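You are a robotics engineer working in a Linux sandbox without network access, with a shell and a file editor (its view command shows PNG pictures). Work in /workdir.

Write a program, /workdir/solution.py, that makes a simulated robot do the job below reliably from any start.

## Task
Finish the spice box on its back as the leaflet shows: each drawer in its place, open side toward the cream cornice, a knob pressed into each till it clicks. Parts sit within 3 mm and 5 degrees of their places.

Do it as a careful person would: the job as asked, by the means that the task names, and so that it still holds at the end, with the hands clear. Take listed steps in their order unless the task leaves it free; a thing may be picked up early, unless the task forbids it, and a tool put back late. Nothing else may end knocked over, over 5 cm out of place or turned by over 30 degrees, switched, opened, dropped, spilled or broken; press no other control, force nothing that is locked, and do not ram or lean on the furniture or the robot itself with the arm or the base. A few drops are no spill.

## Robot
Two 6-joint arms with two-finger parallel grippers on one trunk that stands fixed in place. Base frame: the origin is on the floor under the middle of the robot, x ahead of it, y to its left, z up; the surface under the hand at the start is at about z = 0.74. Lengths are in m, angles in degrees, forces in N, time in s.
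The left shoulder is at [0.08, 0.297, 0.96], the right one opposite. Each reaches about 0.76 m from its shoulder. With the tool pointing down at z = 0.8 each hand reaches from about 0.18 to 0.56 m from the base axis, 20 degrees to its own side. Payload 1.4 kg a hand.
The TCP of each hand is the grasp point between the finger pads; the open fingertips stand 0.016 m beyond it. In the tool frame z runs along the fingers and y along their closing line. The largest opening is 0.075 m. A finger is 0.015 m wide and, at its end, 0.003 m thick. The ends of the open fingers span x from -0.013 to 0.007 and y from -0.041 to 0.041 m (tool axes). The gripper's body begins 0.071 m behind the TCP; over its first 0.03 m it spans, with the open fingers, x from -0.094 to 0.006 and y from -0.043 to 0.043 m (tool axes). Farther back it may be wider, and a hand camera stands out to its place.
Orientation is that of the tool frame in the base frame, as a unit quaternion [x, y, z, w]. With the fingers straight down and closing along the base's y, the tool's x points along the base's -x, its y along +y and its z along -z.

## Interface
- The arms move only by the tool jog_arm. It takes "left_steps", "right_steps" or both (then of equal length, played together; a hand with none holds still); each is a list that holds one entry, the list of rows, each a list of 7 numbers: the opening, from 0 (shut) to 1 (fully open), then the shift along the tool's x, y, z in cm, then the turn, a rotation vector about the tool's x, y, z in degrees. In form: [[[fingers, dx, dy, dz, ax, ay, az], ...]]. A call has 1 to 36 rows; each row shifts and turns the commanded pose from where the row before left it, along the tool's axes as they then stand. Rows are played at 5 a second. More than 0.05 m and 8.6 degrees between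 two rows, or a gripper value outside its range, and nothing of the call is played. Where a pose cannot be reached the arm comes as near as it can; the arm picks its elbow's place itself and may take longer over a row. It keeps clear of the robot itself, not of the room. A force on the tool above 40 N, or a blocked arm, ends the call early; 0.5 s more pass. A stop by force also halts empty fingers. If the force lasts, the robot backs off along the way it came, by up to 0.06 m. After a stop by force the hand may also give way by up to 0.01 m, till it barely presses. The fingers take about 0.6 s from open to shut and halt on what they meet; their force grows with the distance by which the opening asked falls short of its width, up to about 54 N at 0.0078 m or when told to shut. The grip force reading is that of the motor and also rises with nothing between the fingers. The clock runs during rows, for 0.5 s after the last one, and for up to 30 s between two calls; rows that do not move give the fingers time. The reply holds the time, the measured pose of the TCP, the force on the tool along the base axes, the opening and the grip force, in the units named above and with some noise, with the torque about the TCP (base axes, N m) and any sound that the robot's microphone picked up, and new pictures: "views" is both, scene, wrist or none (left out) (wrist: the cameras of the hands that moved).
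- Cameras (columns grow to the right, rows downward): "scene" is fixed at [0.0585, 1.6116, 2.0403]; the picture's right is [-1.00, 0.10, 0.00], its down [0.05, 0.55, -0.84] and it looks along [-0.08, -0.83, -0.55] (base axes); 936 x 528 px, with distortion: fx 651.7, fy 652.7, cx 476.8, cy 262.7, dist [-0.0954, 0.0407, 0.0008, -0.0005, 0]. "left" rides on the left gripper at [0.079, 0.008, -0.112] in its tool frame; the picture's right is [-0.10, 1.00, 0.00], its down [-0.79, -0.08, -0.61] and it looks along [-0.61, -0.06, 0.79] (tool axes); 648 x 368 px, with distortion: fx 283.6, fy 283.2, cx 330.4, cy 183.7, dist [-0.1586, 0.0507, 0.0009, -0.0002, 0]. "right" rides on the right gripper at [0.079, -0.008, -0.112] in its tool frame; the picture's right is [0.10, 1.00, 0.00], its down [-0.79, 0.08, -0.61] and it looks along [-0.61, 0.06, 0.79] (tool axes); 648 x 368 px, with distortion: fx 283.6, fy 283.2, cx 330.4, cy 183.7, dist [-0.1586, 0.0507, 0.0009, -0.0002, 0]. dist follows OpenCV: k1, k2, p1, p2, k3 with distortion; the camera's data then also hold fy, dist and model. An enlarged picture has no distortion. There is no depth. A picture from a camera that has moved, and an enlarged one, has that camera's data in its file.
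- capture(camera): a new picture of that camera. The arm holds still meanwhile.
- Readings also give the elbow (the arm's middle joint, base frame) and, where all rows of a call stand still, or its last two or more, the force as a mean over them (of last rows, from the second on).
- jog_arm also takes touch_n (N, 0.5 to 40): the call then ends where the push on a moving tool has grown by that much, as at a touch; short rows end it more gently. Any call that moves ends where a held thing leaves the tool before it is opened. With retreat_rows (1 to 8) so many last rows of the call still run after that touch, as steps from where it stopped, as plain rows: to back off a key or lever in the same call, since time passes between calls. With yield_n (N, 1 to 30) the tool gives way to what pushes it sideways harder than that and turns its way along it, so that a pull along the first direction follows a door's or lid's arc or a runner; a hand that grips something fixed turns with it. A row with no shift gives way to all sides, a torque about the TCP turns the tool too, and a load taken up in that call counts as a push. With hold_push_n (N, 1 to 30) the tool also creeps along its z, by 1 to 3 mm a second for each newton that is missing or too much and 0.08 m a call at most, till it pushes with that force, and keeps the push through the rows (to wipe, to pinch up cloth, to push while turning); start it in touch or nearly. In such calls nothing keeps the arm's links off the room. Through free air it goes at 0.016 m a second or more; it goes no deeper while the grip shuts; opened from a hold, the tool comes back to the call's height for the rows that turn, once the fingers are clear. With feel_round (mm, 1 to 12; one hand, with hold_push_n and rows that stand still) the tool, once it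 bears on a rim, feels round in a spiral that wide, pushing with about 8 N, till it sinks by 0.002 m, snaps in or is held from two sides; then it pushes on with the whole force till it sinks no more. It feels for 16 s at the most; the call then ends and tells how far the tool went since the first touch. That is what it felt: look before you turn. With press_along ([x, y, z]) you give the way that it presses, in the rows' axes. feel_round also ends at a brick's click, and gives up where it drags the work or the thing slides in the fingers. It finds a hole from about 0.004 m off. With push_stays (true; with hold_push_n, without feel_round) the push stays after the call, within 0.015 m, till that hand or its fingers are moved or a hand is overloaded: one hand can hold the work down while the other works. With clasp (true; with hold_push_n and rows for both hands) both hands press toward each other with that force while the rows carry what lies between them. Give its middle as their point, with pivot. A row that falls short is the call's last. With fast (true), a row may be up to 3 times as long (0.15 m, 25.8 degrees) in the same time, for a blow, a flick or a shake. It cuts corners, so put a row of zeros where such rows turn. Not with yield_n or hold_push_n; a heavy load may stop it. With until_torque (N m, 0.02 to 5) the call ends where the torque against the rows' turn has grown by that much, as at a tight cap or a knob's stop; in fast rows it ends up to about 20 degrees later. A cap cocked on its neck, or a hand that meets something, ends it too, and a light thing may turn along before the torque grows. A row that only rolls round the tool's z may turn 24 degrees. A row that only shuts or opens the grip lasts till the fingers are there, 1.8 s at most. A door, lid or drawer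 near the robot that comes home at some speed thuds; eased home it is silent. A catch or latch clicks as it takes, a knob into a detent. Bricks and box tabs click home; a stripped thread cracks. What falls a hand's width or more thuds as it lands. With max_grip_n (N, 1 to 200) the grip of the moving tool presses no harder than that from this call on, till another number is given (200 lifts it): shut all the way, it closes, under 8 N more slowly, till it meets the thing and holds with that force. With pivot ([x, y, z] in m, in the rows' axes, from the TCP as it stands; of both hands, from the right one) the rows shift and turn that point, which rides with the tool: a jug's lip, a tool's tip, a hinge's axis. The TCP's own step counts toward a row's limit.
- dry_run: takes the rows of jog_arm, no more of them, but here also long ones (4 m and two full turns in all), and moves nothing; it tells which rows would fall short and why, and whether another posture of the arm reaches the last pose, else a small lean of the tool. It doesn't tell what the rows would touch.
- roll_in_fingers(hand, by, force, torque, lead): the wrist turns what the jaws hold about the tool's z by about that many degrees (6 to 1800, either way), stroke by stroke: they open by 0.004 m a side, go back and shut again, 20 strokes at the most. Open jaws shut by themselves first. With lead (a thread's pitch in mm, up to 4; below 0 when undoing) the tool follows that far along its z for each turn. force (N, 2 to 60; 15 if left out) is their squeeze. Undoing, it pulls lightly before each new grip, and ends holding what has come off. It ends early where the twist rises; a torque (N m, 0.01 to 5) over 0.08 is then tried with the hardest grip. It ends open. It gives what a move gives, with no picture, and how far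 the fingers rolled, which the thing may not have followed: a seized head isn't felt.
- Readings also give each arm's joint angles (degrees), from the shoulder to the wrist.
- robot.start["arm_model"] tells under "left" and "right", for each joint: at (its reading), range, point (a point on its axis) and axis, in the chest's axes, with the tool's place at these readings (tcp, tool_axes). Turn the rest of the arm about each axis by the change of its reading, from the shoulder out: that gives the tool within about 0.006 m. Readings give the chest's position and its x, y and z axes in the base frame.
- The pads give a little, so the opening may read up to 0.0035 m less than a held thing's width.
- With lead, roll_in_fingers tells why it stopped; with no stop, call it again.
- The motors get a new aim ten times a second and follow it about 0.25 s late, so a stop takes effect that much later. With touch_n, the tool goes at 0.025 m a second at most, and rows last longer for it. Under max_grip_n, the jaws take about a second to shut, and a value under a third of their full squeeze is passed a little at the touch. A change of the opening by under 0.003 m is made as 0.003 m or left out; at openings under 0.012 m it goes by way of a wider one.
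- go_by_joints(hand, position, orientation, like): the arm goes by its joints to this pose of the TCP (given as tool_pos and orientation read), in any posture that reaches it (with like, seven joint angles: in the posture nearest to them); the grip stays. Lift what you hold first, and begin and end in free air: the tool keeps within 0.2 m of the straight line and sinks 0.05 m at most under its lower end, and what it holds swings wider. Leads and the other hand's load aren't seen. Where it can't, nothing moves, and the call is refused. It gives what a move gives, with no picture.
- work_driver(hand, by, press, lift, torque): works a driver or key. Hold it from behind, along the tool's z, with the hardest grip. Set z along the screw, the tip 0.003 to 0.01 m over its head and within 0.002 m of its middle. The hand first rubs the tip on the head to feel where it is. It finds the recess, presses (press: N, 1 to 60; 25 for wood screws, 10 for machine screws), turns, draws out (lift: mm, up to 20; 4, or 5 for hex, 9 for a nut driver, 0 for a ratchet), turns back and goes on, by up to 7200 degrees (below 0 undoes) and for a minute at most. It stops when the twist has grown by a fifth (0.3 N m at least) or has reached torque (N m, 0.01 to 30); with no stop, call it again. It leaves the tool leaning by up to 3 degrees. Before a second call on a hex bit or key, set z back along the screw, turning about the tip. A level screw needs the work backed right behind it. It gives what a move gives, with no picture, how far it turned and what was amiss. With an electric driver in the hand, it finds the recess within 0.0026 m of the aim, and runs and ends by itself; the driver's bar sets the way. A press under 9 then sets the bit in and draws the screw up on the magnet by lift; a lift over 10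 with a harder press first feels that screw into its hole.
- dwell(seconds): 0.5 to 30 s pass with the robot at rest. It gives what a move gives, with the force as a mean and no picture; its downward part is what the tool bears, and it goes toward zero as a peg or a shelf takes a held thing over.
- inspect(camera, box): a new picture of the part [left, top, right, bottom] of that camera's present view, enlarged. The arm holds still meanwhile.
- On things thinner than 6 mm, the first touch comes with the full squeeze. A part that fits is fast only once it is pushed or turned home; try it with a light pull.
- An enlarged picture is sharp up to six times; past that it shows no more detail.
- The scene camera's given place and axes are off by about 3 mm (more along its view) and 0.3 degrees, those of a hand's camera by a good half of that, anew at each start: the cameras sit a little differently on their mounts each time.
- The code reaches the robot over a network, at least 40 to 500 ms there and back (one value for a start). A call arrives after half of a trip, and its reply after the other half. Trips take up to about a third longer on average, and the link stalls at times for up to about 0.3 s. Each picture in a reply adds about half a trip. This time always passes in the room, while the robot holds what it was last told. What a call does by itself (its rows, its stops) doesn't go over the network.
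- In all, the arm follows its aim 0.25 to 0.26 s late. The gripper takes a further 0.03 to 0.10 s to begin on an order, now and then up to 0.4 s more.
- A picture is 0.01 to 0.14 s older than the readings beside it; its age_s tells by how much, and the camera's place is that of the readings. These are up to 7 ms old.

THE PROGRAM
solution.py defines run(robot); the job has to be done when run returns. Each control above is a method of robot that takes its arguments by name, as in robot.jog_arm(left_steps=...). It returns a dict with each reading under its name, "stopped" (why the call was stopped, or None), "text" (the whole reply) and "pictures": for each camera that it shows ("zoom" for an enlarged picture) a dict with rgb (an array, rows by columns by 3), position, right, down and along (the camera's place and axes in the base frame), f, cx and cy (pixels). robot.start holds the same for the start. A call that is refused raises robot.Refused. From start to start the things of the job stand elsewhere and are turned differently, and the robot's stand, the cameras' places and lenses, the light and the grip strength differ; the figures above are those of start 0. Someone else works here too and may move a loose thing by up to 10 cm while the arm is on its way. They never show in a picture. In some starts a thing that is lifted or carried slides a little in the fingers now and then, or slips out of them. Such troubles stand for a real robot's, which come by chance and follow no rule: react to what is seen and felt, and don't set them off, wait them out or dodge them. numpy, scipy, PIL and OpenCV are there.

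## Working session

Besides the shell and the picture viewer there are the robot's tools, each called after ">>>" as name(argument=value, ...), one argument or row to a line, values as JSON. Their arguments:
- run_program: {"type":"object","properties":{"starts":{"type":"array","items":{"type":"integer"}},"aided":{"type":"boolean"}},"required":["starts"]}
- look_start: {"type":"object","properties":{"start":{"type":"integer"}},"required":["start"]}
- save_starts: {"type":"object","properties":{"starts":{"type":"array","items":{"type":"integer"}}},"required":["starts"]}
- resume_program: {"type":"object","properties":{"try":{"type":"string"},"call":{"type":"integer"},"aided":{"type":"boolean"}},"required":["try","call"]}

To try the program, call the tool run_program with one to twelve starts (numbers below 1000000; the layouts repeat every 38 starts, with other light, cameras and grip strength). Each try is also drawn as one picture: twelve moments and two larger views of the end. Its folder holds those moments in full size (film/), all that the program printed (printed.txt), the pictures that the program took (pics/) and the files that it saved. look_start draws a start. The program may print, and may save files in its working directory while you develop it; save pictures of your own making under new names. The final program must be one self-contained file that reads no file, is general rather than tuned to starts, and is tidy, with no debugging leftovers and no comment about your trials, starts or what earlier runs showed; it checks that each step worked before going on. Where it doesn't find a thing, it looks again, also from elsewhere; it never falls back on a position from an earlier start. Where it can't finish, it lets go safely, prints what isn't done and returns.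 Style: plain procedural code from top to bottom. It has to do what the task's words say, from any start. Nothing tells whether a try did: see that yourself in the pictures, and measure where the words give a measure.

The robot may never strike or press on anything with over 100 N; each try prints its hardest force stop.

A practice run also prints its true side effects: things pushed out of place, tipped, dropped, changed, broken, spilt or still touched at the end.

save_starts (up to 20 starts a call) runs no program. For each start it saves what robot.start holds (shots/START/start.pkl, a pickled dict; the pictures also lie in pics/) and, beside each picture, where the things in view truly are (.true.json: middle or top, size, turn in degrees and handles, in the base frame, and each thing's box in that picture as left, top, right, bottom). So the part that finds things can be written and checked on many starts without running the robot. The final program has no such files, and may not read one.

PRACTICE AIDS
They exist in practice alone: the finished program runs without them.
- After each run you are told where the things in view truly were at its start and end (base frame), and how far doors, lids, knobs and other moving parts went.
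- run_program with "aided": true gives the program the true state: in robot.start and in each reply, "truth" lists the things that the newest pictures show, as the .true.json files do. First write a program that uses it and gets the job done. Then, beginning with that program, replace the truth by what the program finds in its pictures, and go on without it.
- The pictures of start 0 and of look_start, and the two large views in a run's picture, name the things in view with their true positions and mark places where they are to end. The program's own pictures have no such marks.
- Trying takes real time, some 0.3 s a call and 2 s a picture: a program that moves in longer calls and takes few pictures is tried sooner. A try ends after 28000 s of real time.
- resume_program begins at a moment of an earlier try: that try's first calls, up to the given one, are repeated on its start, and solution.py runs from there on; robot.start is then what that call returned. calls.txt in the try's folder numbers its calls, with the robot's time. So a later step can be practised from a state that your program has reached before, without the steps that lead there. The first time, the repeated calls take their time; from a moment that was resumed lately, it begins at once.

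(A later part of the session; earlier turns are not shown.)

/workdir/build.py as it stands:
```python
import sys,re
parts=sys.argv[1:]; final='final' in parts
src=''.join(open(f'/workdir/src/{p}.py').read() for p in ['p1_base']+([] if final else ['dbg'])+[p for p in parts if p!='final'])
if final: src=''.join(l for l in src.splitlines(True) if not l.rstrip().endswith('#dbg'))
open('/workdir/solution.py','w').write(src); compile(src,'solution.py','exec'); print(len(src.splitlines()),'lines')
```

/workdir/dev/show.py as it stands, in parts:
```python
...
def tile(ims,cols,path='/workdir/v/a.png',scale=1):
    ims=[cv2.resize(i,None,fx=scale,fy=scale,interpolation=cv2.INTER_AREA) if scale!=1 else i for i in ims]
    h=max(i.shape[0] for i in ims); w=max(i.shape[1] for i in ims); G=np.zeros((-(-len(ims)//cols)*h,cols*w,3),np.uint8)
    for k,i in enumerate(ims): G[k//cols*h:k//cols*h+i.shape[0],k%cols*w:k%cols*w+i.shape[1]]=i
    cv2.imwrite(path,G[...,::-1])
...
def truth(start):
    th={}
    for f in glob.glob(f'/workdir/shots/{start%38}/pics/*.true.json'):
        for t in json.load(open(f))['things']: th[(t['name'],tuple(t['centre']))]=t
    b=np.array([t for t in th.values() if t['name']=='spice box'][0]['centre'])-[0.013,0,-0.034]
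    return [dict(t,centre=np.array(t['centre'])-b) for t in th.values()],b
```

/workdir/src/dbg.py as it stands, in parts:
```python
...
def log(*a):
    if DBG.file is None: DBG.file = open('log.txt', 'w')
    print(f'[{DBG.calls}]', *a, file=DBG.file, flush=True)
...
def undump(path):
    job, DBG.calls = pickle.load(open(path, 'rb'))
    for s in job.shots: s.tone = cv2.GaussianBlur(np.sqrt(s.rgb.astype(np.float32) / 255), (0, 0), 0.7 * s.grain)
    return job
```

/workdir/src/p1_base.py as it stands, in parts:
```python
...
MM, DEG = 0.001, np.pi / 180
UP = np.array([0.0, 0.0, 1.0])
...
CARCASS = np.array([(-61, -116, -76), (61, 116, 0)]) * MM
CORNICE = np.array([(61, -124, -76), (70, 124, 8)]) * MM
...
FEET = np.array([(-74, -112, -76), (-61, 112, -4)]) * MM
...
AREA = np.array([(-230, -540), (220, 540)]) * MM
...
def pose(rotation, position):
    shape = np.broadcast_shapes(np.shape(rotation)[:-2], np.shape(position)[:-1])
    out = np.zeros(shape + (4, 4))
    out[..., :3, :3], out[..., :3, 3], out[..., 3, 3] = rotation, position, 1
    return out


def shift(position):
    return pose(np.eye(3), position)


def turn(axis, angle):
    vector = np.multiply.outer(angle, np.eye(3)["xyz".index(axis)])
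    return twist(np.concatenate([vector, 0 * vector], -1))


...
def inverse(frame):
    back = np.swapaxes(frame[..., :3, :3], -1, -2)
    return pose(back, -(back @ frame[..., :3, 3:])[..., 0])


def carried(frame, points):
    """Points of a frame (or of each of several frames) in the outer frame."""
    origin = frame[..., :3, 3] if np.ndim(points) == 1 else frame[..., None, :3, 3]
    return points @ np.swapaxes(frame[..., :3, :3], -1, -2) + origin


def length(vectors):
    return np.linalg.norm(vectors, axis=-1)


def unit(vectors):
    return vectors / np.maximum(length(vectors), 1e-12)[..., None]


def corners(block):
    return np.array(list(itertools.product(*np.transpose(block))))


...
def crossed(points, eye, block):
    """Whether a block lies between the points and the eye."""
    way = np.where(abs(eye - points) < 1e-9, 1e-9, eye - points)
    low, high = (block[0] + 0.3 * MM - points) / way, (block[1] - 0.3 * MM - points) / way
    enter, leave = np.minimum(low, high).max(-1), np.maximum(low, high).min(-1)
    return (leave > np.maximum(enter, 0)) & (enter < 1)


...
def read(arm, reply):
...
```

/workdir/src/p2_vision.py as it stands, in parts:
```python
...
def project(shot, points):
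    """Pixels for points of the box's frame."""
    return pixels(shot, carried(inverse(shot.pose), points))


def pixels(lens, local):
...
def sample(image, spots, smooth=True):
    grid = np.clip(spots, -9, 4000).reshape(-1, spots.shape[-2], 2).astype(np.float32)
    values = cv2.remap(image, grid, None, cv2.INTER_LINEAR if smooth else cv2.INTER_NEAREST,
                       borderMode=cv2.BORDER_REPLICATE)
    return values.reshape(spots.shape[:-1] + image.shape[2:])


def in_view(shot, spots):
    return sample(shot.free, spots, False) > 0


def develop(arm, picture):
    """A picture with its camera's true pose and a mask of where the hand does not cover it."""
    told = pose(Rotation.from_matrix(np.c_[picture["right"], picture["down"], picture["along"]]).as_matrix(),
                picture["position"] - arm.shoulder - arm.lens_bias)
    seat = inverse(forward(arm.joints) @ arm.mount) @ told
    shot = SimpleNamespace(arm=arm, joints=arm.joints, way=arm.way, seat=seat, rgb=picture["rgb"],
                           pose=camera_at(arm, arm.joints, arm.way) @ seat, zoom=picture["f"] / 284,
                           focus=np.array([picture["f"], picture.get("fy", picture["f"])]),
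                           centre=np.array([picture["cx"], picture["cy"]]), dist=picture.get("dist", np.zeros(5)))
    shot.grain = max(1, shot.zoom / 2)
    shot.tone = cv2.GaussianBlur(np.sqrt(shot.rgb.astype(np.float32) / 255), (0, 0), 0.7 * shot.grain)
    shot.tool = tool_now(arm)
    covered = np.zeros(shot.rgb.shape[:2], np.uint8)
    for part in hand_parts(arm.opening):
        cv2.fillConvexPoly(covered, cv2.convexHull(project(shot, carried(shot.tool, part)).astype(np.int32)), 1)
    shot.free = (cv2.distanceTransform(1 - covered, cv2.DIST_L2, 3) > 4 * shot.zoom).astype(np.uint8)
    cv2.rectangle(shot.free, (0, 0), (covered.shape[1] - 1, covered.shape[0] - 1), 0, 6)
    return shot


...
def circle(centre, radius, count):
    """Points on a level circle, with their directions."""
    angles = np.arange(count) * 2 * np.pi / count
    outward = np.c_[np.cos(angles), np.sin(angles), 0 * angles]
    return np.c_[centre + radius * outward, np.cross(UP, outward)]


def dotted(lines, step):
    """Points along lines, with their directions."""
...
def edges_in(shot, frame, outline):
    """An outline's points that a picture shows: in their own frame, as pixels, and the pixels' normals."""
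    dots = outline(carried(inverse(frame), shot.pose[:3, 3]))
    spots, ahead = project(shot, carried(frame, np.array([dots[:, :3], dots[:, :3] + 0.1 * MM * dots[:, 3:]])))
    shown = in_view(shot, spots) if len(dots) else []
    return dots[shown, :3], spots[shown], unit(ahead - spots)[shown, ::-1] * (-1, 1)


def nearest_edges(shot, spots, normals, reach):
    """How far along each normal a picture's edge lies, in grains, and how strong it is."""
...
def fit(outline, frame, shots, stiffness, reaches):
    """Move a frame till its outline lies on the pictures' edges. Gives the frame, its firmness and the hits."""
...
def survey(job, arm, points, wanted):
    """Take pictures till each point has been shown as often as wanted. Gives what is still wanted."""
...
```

View /workdir/v/a.png

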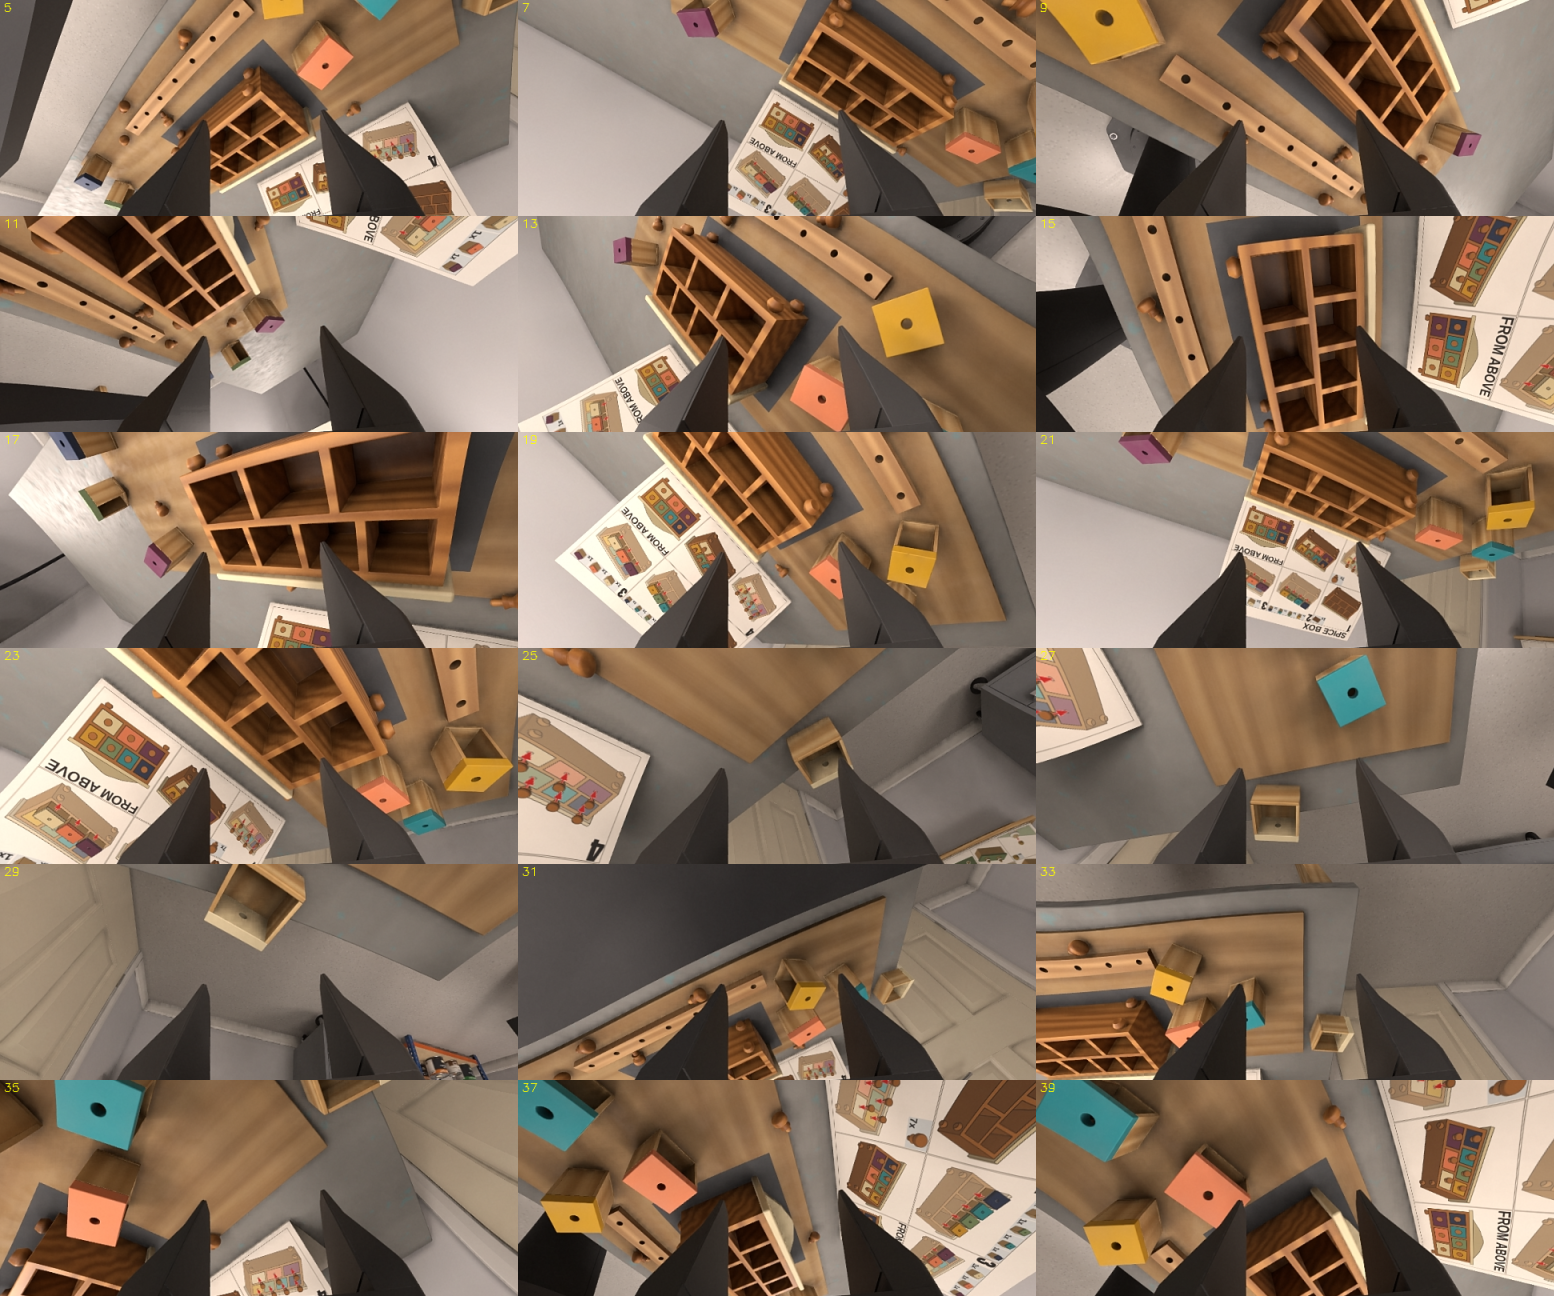

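```bash
cd /workdir; python3 - <<'E'
s=open('src/p2_vision.py').read()
s=s.replace('''    spots, ahead = project(shot, carried(frame, np.array([dots[:, :3], dots[:, :3] + 0.1 * MM * dots[:, 3:]])))
    shown = in_view(shot, spots) if len(dots) else []
''','''    placed = carried(frame, np.array([dots[:, :3], dots[:, :3] + 0.1 * MM * dots[:, 3:]]))
    spots, ahead = project(shot, placed)
    shown = visible(shot, placed[0])
''').replace('''def develop(''','''def visible(shot, points):
    """Which points neither the hand nor the box hides in a picture."""
    if len(points) == 0:
        return np.zeros(0, bool)
    return in_view(shot, project(shot, points)) & ~crossed(points, shot.pose[:3, 3], CARCASS - 4 * MM * UP)


def develop(''').replace("(0, 0), 0.7 * shot.grain)","(0, 0), 0.7 * shot.grain)")
open('src/p2_vision.py','w').write(s)
E
cat > src/p3_things.py <<'E'


# ---------------------------------------------------------------- finding the drawers

def drawer_shape(wide):
    """A drawer in its own frame: the origin is the middle of its front, x points to its open side."""
    half = 32 if wide else 23
    plate = np.array([(-23, -half, -10), (23, half, 0)]) * MM
    body = np.array([(-22.5, 0.5 - half, -70), (22.5, half - 0.5, -10)]) * MM
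    hollow = body + np.array([(3, 3, 3), (0, -3, 0)]) * MM

    def wires(block):
        return [(a, b) for a, b in itertools.combinations(corners(block), 2) if (a != b).sum() == 1]

    outer = dotted(wires(plate) + [line for line in wires(body) if min(line[0][2], line[1][2]) < plate[0, 2]], 4 * MM)
    inner = dotted([line for line in wires(hollow) if min(line[0][2], line[1][2]) < plate[0, 2]], 3 * MM)
    hole = circle((0, 0, -0.3 * MM), 4.3 * MM, 16)

    def outline(eye):
        shown = ~crossed(outer[:, :3], eye, plate) & ~crossed(outer[:, :3], eye, body)
        return np.vstack([outer[shown], hole[:len(hole) * int(unit(eye)[2] > 0.25)]])

    def front(eye):
        dots = outline(eye)
        return dots[dots[:, 2] > -11 * MM]

    def inside(eye):
        way = eye - inner[:, :3]
        mouth = inner[:, :3] + way * ((hollow[1, 0] - inner[:, :1]) / np.maximum(way[:, :1], 1e-6))
        return inner[(abs(mouth - hollow.mean(0)) < np.ptp(hollow, axis=0) / 2 + 1e-5).all(1)
                     & (unit(way)[:, 0] > 0.2) & ~crossed(inner[:, :3], eye, plate)]

    return SimpleNamespace(wide=wide, plate=plate, body=body, outline=outline, front=front, inside=inside,
                           solids=[corners(plate), corners(body)], middle=np.array([0, 0, -35 * MM]))


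NARROW, WIDE = drawer_shape(False), drawer_shape(True)
DRAWER_TINTS = {"blue": (-0.45, -0.45), "teal": (-0.9, -0.05), "green": (-0.15, 0.35), "yellow": (0.27, 1.2),
                "purple": (0.7, -0.4), "orange": (0.55, 0.35), "cream": (0.05, 0.25)}


def loose(turning, sliding):
    """The stiffness for a pose that is known to so many degrees and millimetres."""
    return np.diag(np.r_[np.broadcast_to(turning, 3) * DEG, np.broadcast_to(sliding, 3) * MM] ** -2.0)


def best_shots(shots, points, count):
    """The pictures that show some points best."""
    merit = [visible(shot, points).mean() ** 2 * shot.zoom ** 0.5 / length(points.mean(0) - shot.pose[:3, 3])
             for shot in shots]
    return [shots[k] for k in np.argsort(merit)[::-1][:count] if merit[k] > 0.5]


def plan_grid(z, step=2 * MM):
    x, y = np.meshgrid(*(np.arange(low, high, step) for low, high in AREA.T), indexing="ij")
    return np.dstack([x, y, np.full_like(x, z)]).astype(np.float32)


def plan_view(shot, grid):
    """A picture's pixels for a level grid, and the weight that each deserves."""
    spots, away = project(shot, grid), shot.pose[:3, 3] - grid
    clear = shot.free.copy()
    for block in (CARCASS, CORNICE, FEET):
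        paint(clear, shot, corners(block), 0)
    weight = sample(clear, spots, False) * np.clip(away[..., 2] / length(away) ** 2 / 3.5, 0, 1) ** 2
    return spots, weight.astype(np.float32)


def paint(mask, shot, points, value):
    """Fill the picture of a convex solid."""
    local = carried(inverse(shot.pose), np.vstack([np.linspace(a, b, 9) for a, b in itertools.combinations(points, 2)]))
    local = local[local[:, 2] > 0.4 * length(local)]
    if len(local) > 2:
        cv2.fillConvexPoly(mask, cv2.convexHull(np.clip(pixels(shot, local), -3000, 3000).astype(np.int32)), value)


def peaks(merit, count, apart):
    rows, columns = np.nonzero((merit == cv2.dilate(merit, np.ones((apart, apart)))) & (merit > 0))
    order = np.argsort(-merit[rows, columns])[:count]
    return zip(rows[order], columns[order])


def drawer_guesses(shots):
    """Poses at which the pictures agree on a rectangle of a drawer's size, at the height of its upper side."""
    angles = np.arange(18) * 10 * DEG
    lying, on_edge = turn("y", -np.pi / 2), turn("x", np.pi / 2) @ turn("z", np.pi / 2) @ turn("y", 0)
    lying = shift((-35 * MM, 0, -23 * MM)) @ lying
    on_edge = shift((-35 * MM, 0, -32 * MM)) @ turn("y", -np.pi / 2) @ turn("z", np.pi / 2)
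    standing = [(NARROW, 23, 23, np.eye(4)), (WIDE, 23, 32, np.eye(4))]
    flat, tall = [(NARROW, 35, 23, lying), (WIDE, 35, 32, lying)], [(WIDE, 35, 23, on_edge)]
    guesses = []
    for z, kinds in ((-6, standing), (-13, standing + tall), (-21, tall), (-30, flat), (-39, flat)):
        grid = plan_grid(z * MM)
        edges, total = np.zeros((18,) + grid.shape[:2], np.float32), 0.3
        for shot in shots:
            spots, weight = plan_view(shot, grid)
            dx, dy = np.gradient(cv2.GaussianBlur(sample(shot.tone, spots), (0, 0), 0.7), axis=(0, 1))
            xx, xy, yy = (dx * dx).sum(-1), (dx * dy).sum(-1), (dy * dy).sum(-1)
            strength = weight * np.minimum(np.sqrt(xx + yy), 0.03) / (xx + yy + 1e-9) ** 2
            for k, (cos, sin) in enumerate(zip(np.cos(angles).tolist(), np.sin(angles).tolist())):
                edges[k] += strength * (cos * cos * xx + 2 * cos * sin * xy + sin * sin * yy) ** 2
            total = total + weight
        edges /= total
        for shape, a, b, seat in kinds:
            merits = []
            for k, angle in enumerate(angles):
                sides = []
                for quarter, (across, along) in enumerate(((a, b), (b, a))):
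                    for sign in (1, -1):
                        line = carried(turn("z", angle + quarter * np.pi / 2),
                                       np.linspace((sign * across, -along, 0), (sign * across, along, 0), 40) / 2)
                        kernel = np.zeros((55, 55), np.float32)
                        np.add.at(kernel, tuple(np.round(line[:, :2] + 27).astype(int).T), 1 / 40)
                        sides.append(cv2.filter2D(edges[(k + 9 * quarter) % 18], -1, kernel))
                merits.append(np.sqrt(np.maximum(sides, 0)).mean(0) + np.sqrt(np.maximum(np.min(sides, 0), 0)))
            merit, best = np.max(merits, 0), np.argmax(merits, 0)
            for row, column in peaks(merit, 12, 11):
                place = shift(grid[row, column]) @ turn("z", angles[best[row, column]])
                ends = (0, np.pi) if a == 35 else (0,)
                guesses.append((merit[row, column], shape, [place @ turn("z", end) @ seat for end in ends]))
    return sorted(guesses, key=lambda guess: -guess[0])


def tint(rgb):
    """Red against green, and green against blue."""
    logs = np.log(np.asarray(rgb, np.float32) + 6)
    return logs[..., :2] - logs[..., 1:]


def plate_colour(shape, frame, shots):
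    """The tint of a drawer's front plate."""
    x, y, _ = shape.plate[1] - 4 * MM
    faces = [(UP, [(a, b, 0) for a in (-x, 0, x) for b in (-y, y)])]
    for sign in (1, -1):
        faces += [((sign, 0, 0), [(sign * (x + 4 * MM), b, -5 * MM) for b in (-y, 0, y)]),
                  ((0, sign, 0), [(a, sign * (y + 4 * MM), -5 * MM) for a in (-x, 0, x)])]
    colours = []
    for shot, (normal, points) in itertools.product(shots, faces):
        if unit(carried(inverse(frame), shot.pose[:3, 3]) - points[0]) @ normal > 0.45:
            placed = carried(frame, np.array(points))
            colours += list(sample(shot.rgb, project(shot, placed))[visible(shot, placed)])
    return np.median(colours, 0) if colours else np.full(3, np.nan)


def openness(shape, frame, shots):
    """How clearly the pictures show the inner edges of an open side on the frame's x, and by how many points."""
    strengths = []
    for shot in shots:
        _, spots, normals = edges_in(shot, frame, shape.inside)
        if len(spots):
            strengths += list(np.minimum(nearest_edges(shot, spots, normals, 1.5)[1], 0.06))
    return (np.mean(strengths) if strengths else 0), len(strengths)
E
python3 - <<'E'
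s=open('/workdir/src/p3_things.py').read()
s=s.replace('''    lying, on_edge = turn("y", -np.pi / 2), turn("x", np.pi / 2) @ turn("z", np.pi / 2) @ turn("y", 0)
    lying = shift((-35 * MM, 0, -23 * MM)) @ lying
''','''    lying = shift((-35 * MM, 0, -23 * MM)) @ turn("y", -np.pi / 2)
''')
open('/workdir/src/p3_things.py','w').write(s)
E
python3 build.py p2_vision p3_things t_survey; cd dev; cat > t2.py <<'E'
from show import *
for run in sys.argv[1:]:
    st=int(run.split('start')[1]); job=undump(f'../runs/{run}/survey.pkl'); th,b=truth(st); th=[t for t in th if 'drawer' in t['name']]
    t0=time.time(); G=drawer_guesses(job.shots); print(run,len(G),time.time()-t0); seen=set()
    for i,(m,shape,frames) in enumerate(G[:40]):
        res=[]
        for F in frames:
            shots=best_shots(job.shots,carried(F,np.vstack(shape.solids)),8)
            r=fit(shape.front,F,shots,loose(10,6),(6,4)); r=fit(shape.outline,r.pose,shots,loose(10,6),(4,3,2,2)); res.append(r)
        r=max(res,key=lambda r:r.hits); c=carried(r.pose,shape.middle); t=min(th,key=lambda t:length(t['centre']-c)); d=(c-t['centre'])/MM
        if length(d)<3 and t['name'] not in seen or (r.share>0.55 and length(d)>3):
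            print(i,f"{m:.3f} {'W' if shape.wide else 'n'} hits {r.hits} {r.share:.2f} tilt {np.arccos(r.pose[2,2])/DEG:.0f}",t['name'][:6],t['tilt'],d,tint(plate_colour(shape,r.pose,shots)),[(round(float(a)*1000),n) for a,n in [openness(shape,r.pose@turn('z',k*np.pi/2),shots) for k in ((0,2) if shape.wide else range(4))]])
            if length(d)<3: seen.add(t['name'])
    print(len(seen),time.time()-t0)
E
python3 t2.py 008_start0 008_start5 008_start13
```

```text
936 lines
008_start0 120 9.802961587905884
0 0.302 n hits 803 0.64 tilt 1 teal s 0 [0.19 0.34 0.17] [-0.79 -0.07] [(45, 57), (18, 277), (33, 329), (26, 151)]
1 0.300 W hits 562 0.67 tilt 1 cream  0 [-0.74  0.52  0.32] [0.01 0.21] [(0, 0), (48, 137)]
4 0.285 n hits 683 0.70 tilt 1 green  0 [ 0.   -0.1   0.31] [-0.14  0.2 ] [(26, 221), (51, 330), (32, 58), (0, 0)]
6 0.281 W hits 806 0.69 tilt 1 purple 0 [-0.11 -0.4   0.09] [ 0.47 -0.2 ] [(50, 289), (14, 40)]
7 0.279 n hits 768 0.73 tilt 1 blue s 0 [ 0.27 -0.24 -0.01] [-0.16 -0.26] [(33, 95), (50, 295), (16, 129), (24, 57)]
8 0.273 n hits 795 0.66 tilt 1 yellow 0 [-0.14  0.99  0.39] [0.21 0.98] [(0, 0), (23, 273), (26, 484), (34, 117)]
10 0.266 W hits 576 0.60 tilt 11 orange 11 [ 0.24 -0.27  1.19] [0.42 0.27] [(0, 0), (29, 409)]
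7 11.78902530670166
008_start5 120 7.734367370605469
0 0.313 W hits 762 0.63 tilt 1 orange 0 [1.11 0.79 0.13] [0.41 0.26] [(0, 0), (53, 318)]
1 0.309 W hits 857 0.70 tilt 1 cream  0 [-0.23  0.48  0.15] [0.03 0.16] [(24, 199), (50, 77)]
2 0.301 n hits 902 0.74 tilt 1 teal s 0 [0.42 0.33 0.1 ] [-0.81 -0.06] [(53, 25), (19, 330), (23, 294), (44, 56)]
3 0.301 n hits 758 0.76 tilt 0 blue s 0 [-0.18 -0.07 -0.12] [-0.21 -0.37] [(45, 352), (48, 49), (35, 92), (48, 20)]
4 0.298 W hits 889 0.71 tilt 0 purple 0 [ 0.11 -0.34  0.07] [ 0.44 -0.27] [(46, 474), (0, 0)]
7 0.280 n hits 863 0.70 tilt 0 green  0 [0.47 0.05 0.21] [-0.17  0.24] [(45, 164), (16, 532), (46, 176), (0, 0)]
9 0.271 n hits 630 0.59 tilt 90 yellow 90 [-0.05  1.29  0.66] [0.21 0.99] [(19, 484), (47, 102), (0, 0), (46, 178)]
7 9.958666563034058
008_start13 120 9.335219144821167
0 0.311 W hits 1021 0.78 tilt 0 purple 0 [ 0.45 -0.24  0.19] [ 0.47 -0.31] [(45, 67), (45, 199)]
1 0.309 n hits 560 0.56 tilt 0 teal s 0 [-0.24  0.05 -0.02] [-0.71 -0.01] [(51, 64), (34, 61), (27, 203), (15, 271)]
2 0.309 W hits 959 0.70 tilt 1 orange 0 [-0.04  0.23  0.17] [0.52 0.32] [(52, 96), (23, 395)]
3 0.305 n hits 769 0.69 tilt 0 yellow 0 [-0.07  0.07  0.15] [0.31 1.14] [(26, 129), (18, 141), (51, 290), (19, 179)]
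4 0.298 n hits 530 0.65 tilt 1 blue s 0 [-0.12 -0.57 -0.45] [-0.16 -0.31] [(19, 286), (30, 111), (0, 0), (20, 57)]
7 0.280 W hits 602 0.52 tilt 89 cream  90 [ 0.7  -0.46 -0.84] [0.12 0.25] [(41, 489), (0, 0)]
19 0.240 n hits 425 0.45 tilt 16 green  17 [ 0.34 -1.55 -0.03] [-0.06  0.34] [(47, 369), (21, 409), (29, 57), (0, 0)]
7 11.43546199798584
```

```bash
cd /workdir/dev; cat > t3.py <<'E'
from show import *
def true_frames(job,st):
    th,b=truth(st); out=[]
    for t in th:
        if 'drawer' in t['name'] and t['tilt']<3:
            shape=WIDE if t['size'][0]>.05 else NARROW
            F=shift(t['centre']+(0,0,.035))@turn('z',(t['yaw']+90)*DEG)
            shots=best_shots(job.shots,carried(F,np.vstack(shape.solids)),8)
            out.append((t['name'].split()[0],shape,fit(shape.outline,F,shots,loose(1,2),(3,2,2)).pose))
    return out
if __name__=='__main__':
  A=[];B=[]
  for run in sys.argv[1:]:
    st=int(run.split('start')[1]); job=undump(f'../runs/{run}/survey.pkl')
    for name,shape,F in true_frames(job,st):
        for k in ((0,2) if shape.wide else range(4)):
            G=F@turn('z',k*np.pi/2); w=shape.plate[1,1]
            g=np.dstack([np.full((74,50),.0225),*np.meshgrid(np.linspace(-w-.002,w+.002,50),np.linspace(0,-.073,74))])
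            for s in job.shots:
                P=carried(G,g); e=carried(inverse(G),s.pose[:3,3])-(.023,0,-.04)
                if unit(e)[0]>0.3 and length(e)<0.4 and visible(s,P.reshape(-1,3)).mean()>0.9: (A if k==0 else B).append(sample(s.rgb,project(s,P)))
  print(len(A),len(B)); r=np.random.default_rng(0); r.shuffle(B)
  tile(A[:78]+[A[0]*0]*(-len(A[:78])%26)+B[:104],26)
E
python3 t3.py 008_start0 008_start5 008_start13
```

```text
14 32
```

View /workdir/v/a.png

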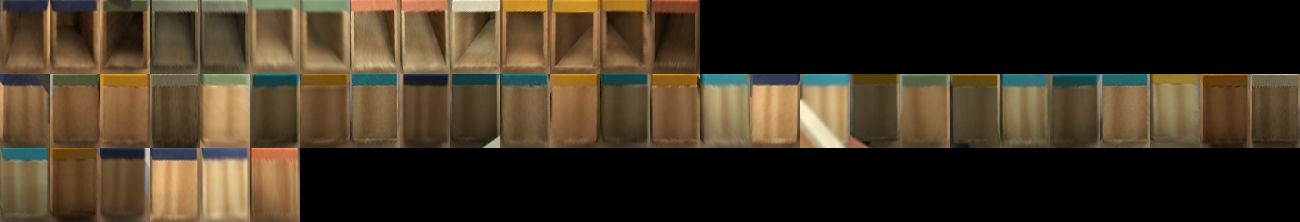

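```bash
cd /workdir/dev; cat > t4.py <<'E'
from t3 import *
R=[]
for run in sys.argv[1:]:
    st=int(run.split('start')[1]); job=undump(f'../runs/{run}/survey.pkl'); fr=true_frames(job,st)
    for name,shape,F in fr:
        for k in ((0,2) if shape.wide else range(4)):
            G=F@turn('z',k*np.pi/2); w=shape.plate[1,1]
            g=np.dstack([np.full((26,20),.0225),*np.meshgrid(np.linspace(-w+.002,w-.002,20),np.linspace(-.014,-.065,26))])
            for s in job.shots:
                P=carried(G,g); e=carried(inverse(G),s.pose[:3,3])-(.023,0,-.04); Q=P.reshape(-1,3)
                vis=visible(s,Q)
                for n2,sh2,F2 in fr:
                    if n2!=name: vis&=~crossed(carried(inverse(F2),Q),carried(inverse(F2),s.pose[:3,3]),np.array([sh2.body[0]-.002,sh2.plate[1]+.002]))
                if unit(e)[0]>0.15 and length(e)<0.55 and vis.mean()>0.98:
                    L=np.log(sample(s.tone,project(s,P)).mean(-1)+0.03)*2; Z=L-L.mean(0); Y=Z-Z.mean(1)[:,None]
                    R.append((k==0,unit(e)[0],length(e),np.abs(Z).mean(),np.abs(Y).mean()))
R=np.array(R); im=np.full((500,1000,3),255,np.uint8)
for r in R:
    for j in (3,4): cv2.circle(im,(int(r[1]/r[2]*130)+500*(j-3),int(250-100*np.log(r[j]/0.05))),4,(255,0,0) if r[0] else (0,0,255),-1)
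for v in (0.02,0.05,0.1): cv2.line(im,(0,int(250-100*np.log(v/0.05))),(1000,int(250-100*np.log(v/0.05))),(0,0,0))
tile([im],1)
E
python3 t4.py 008_start0 008_start5 008_start13
```

```text
(no output)
```

View /workdir/v/a.png

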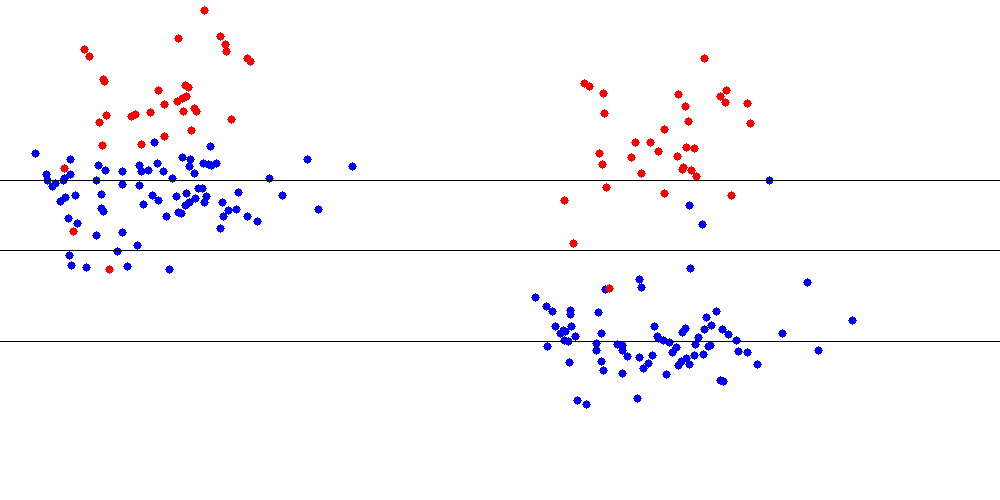

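```bash
cd /workdir/dev; cat > t5.py <<'E'
from show import *
ims=[]
for run,ids in (('008_start0',(2,28)),('008_start5',(0,31)),('008_start13',(0,32))):
    job=undump(f'../runs/{run}/survey.pkl')
    for i in ids:
        s=job.shots[i]; t=tint(s.tone**2*255)[:200,80:560]
        ims+=[s.rgb[:200,80:560]]+[cv2.applyColorMap(np.clip(t[...,k]*255,0,255).astype(np.uint8),cv2.COLORMAP_TURBO)[...,::-1] for k in (0,1)]
z=cv2.imread(glob.glob('../runs/003_start1/pics/005_zoom.png')[0])[...,::-1]; z=cv2.resize(z,None,fx=200/372,fy=200/372,interpolation=cv2.INTER_AREA); t=tint(z)
ims+=[z]+[cv2.applyColorMap(np.clip(t[...,k]*255,0,255).astype(np.uint8),cv2.COLORMAP_TURBO)[...,::-1] for k in (0,1)]
tile(ims,3)
E
python3 t5.py
```

```text
(no output)
```

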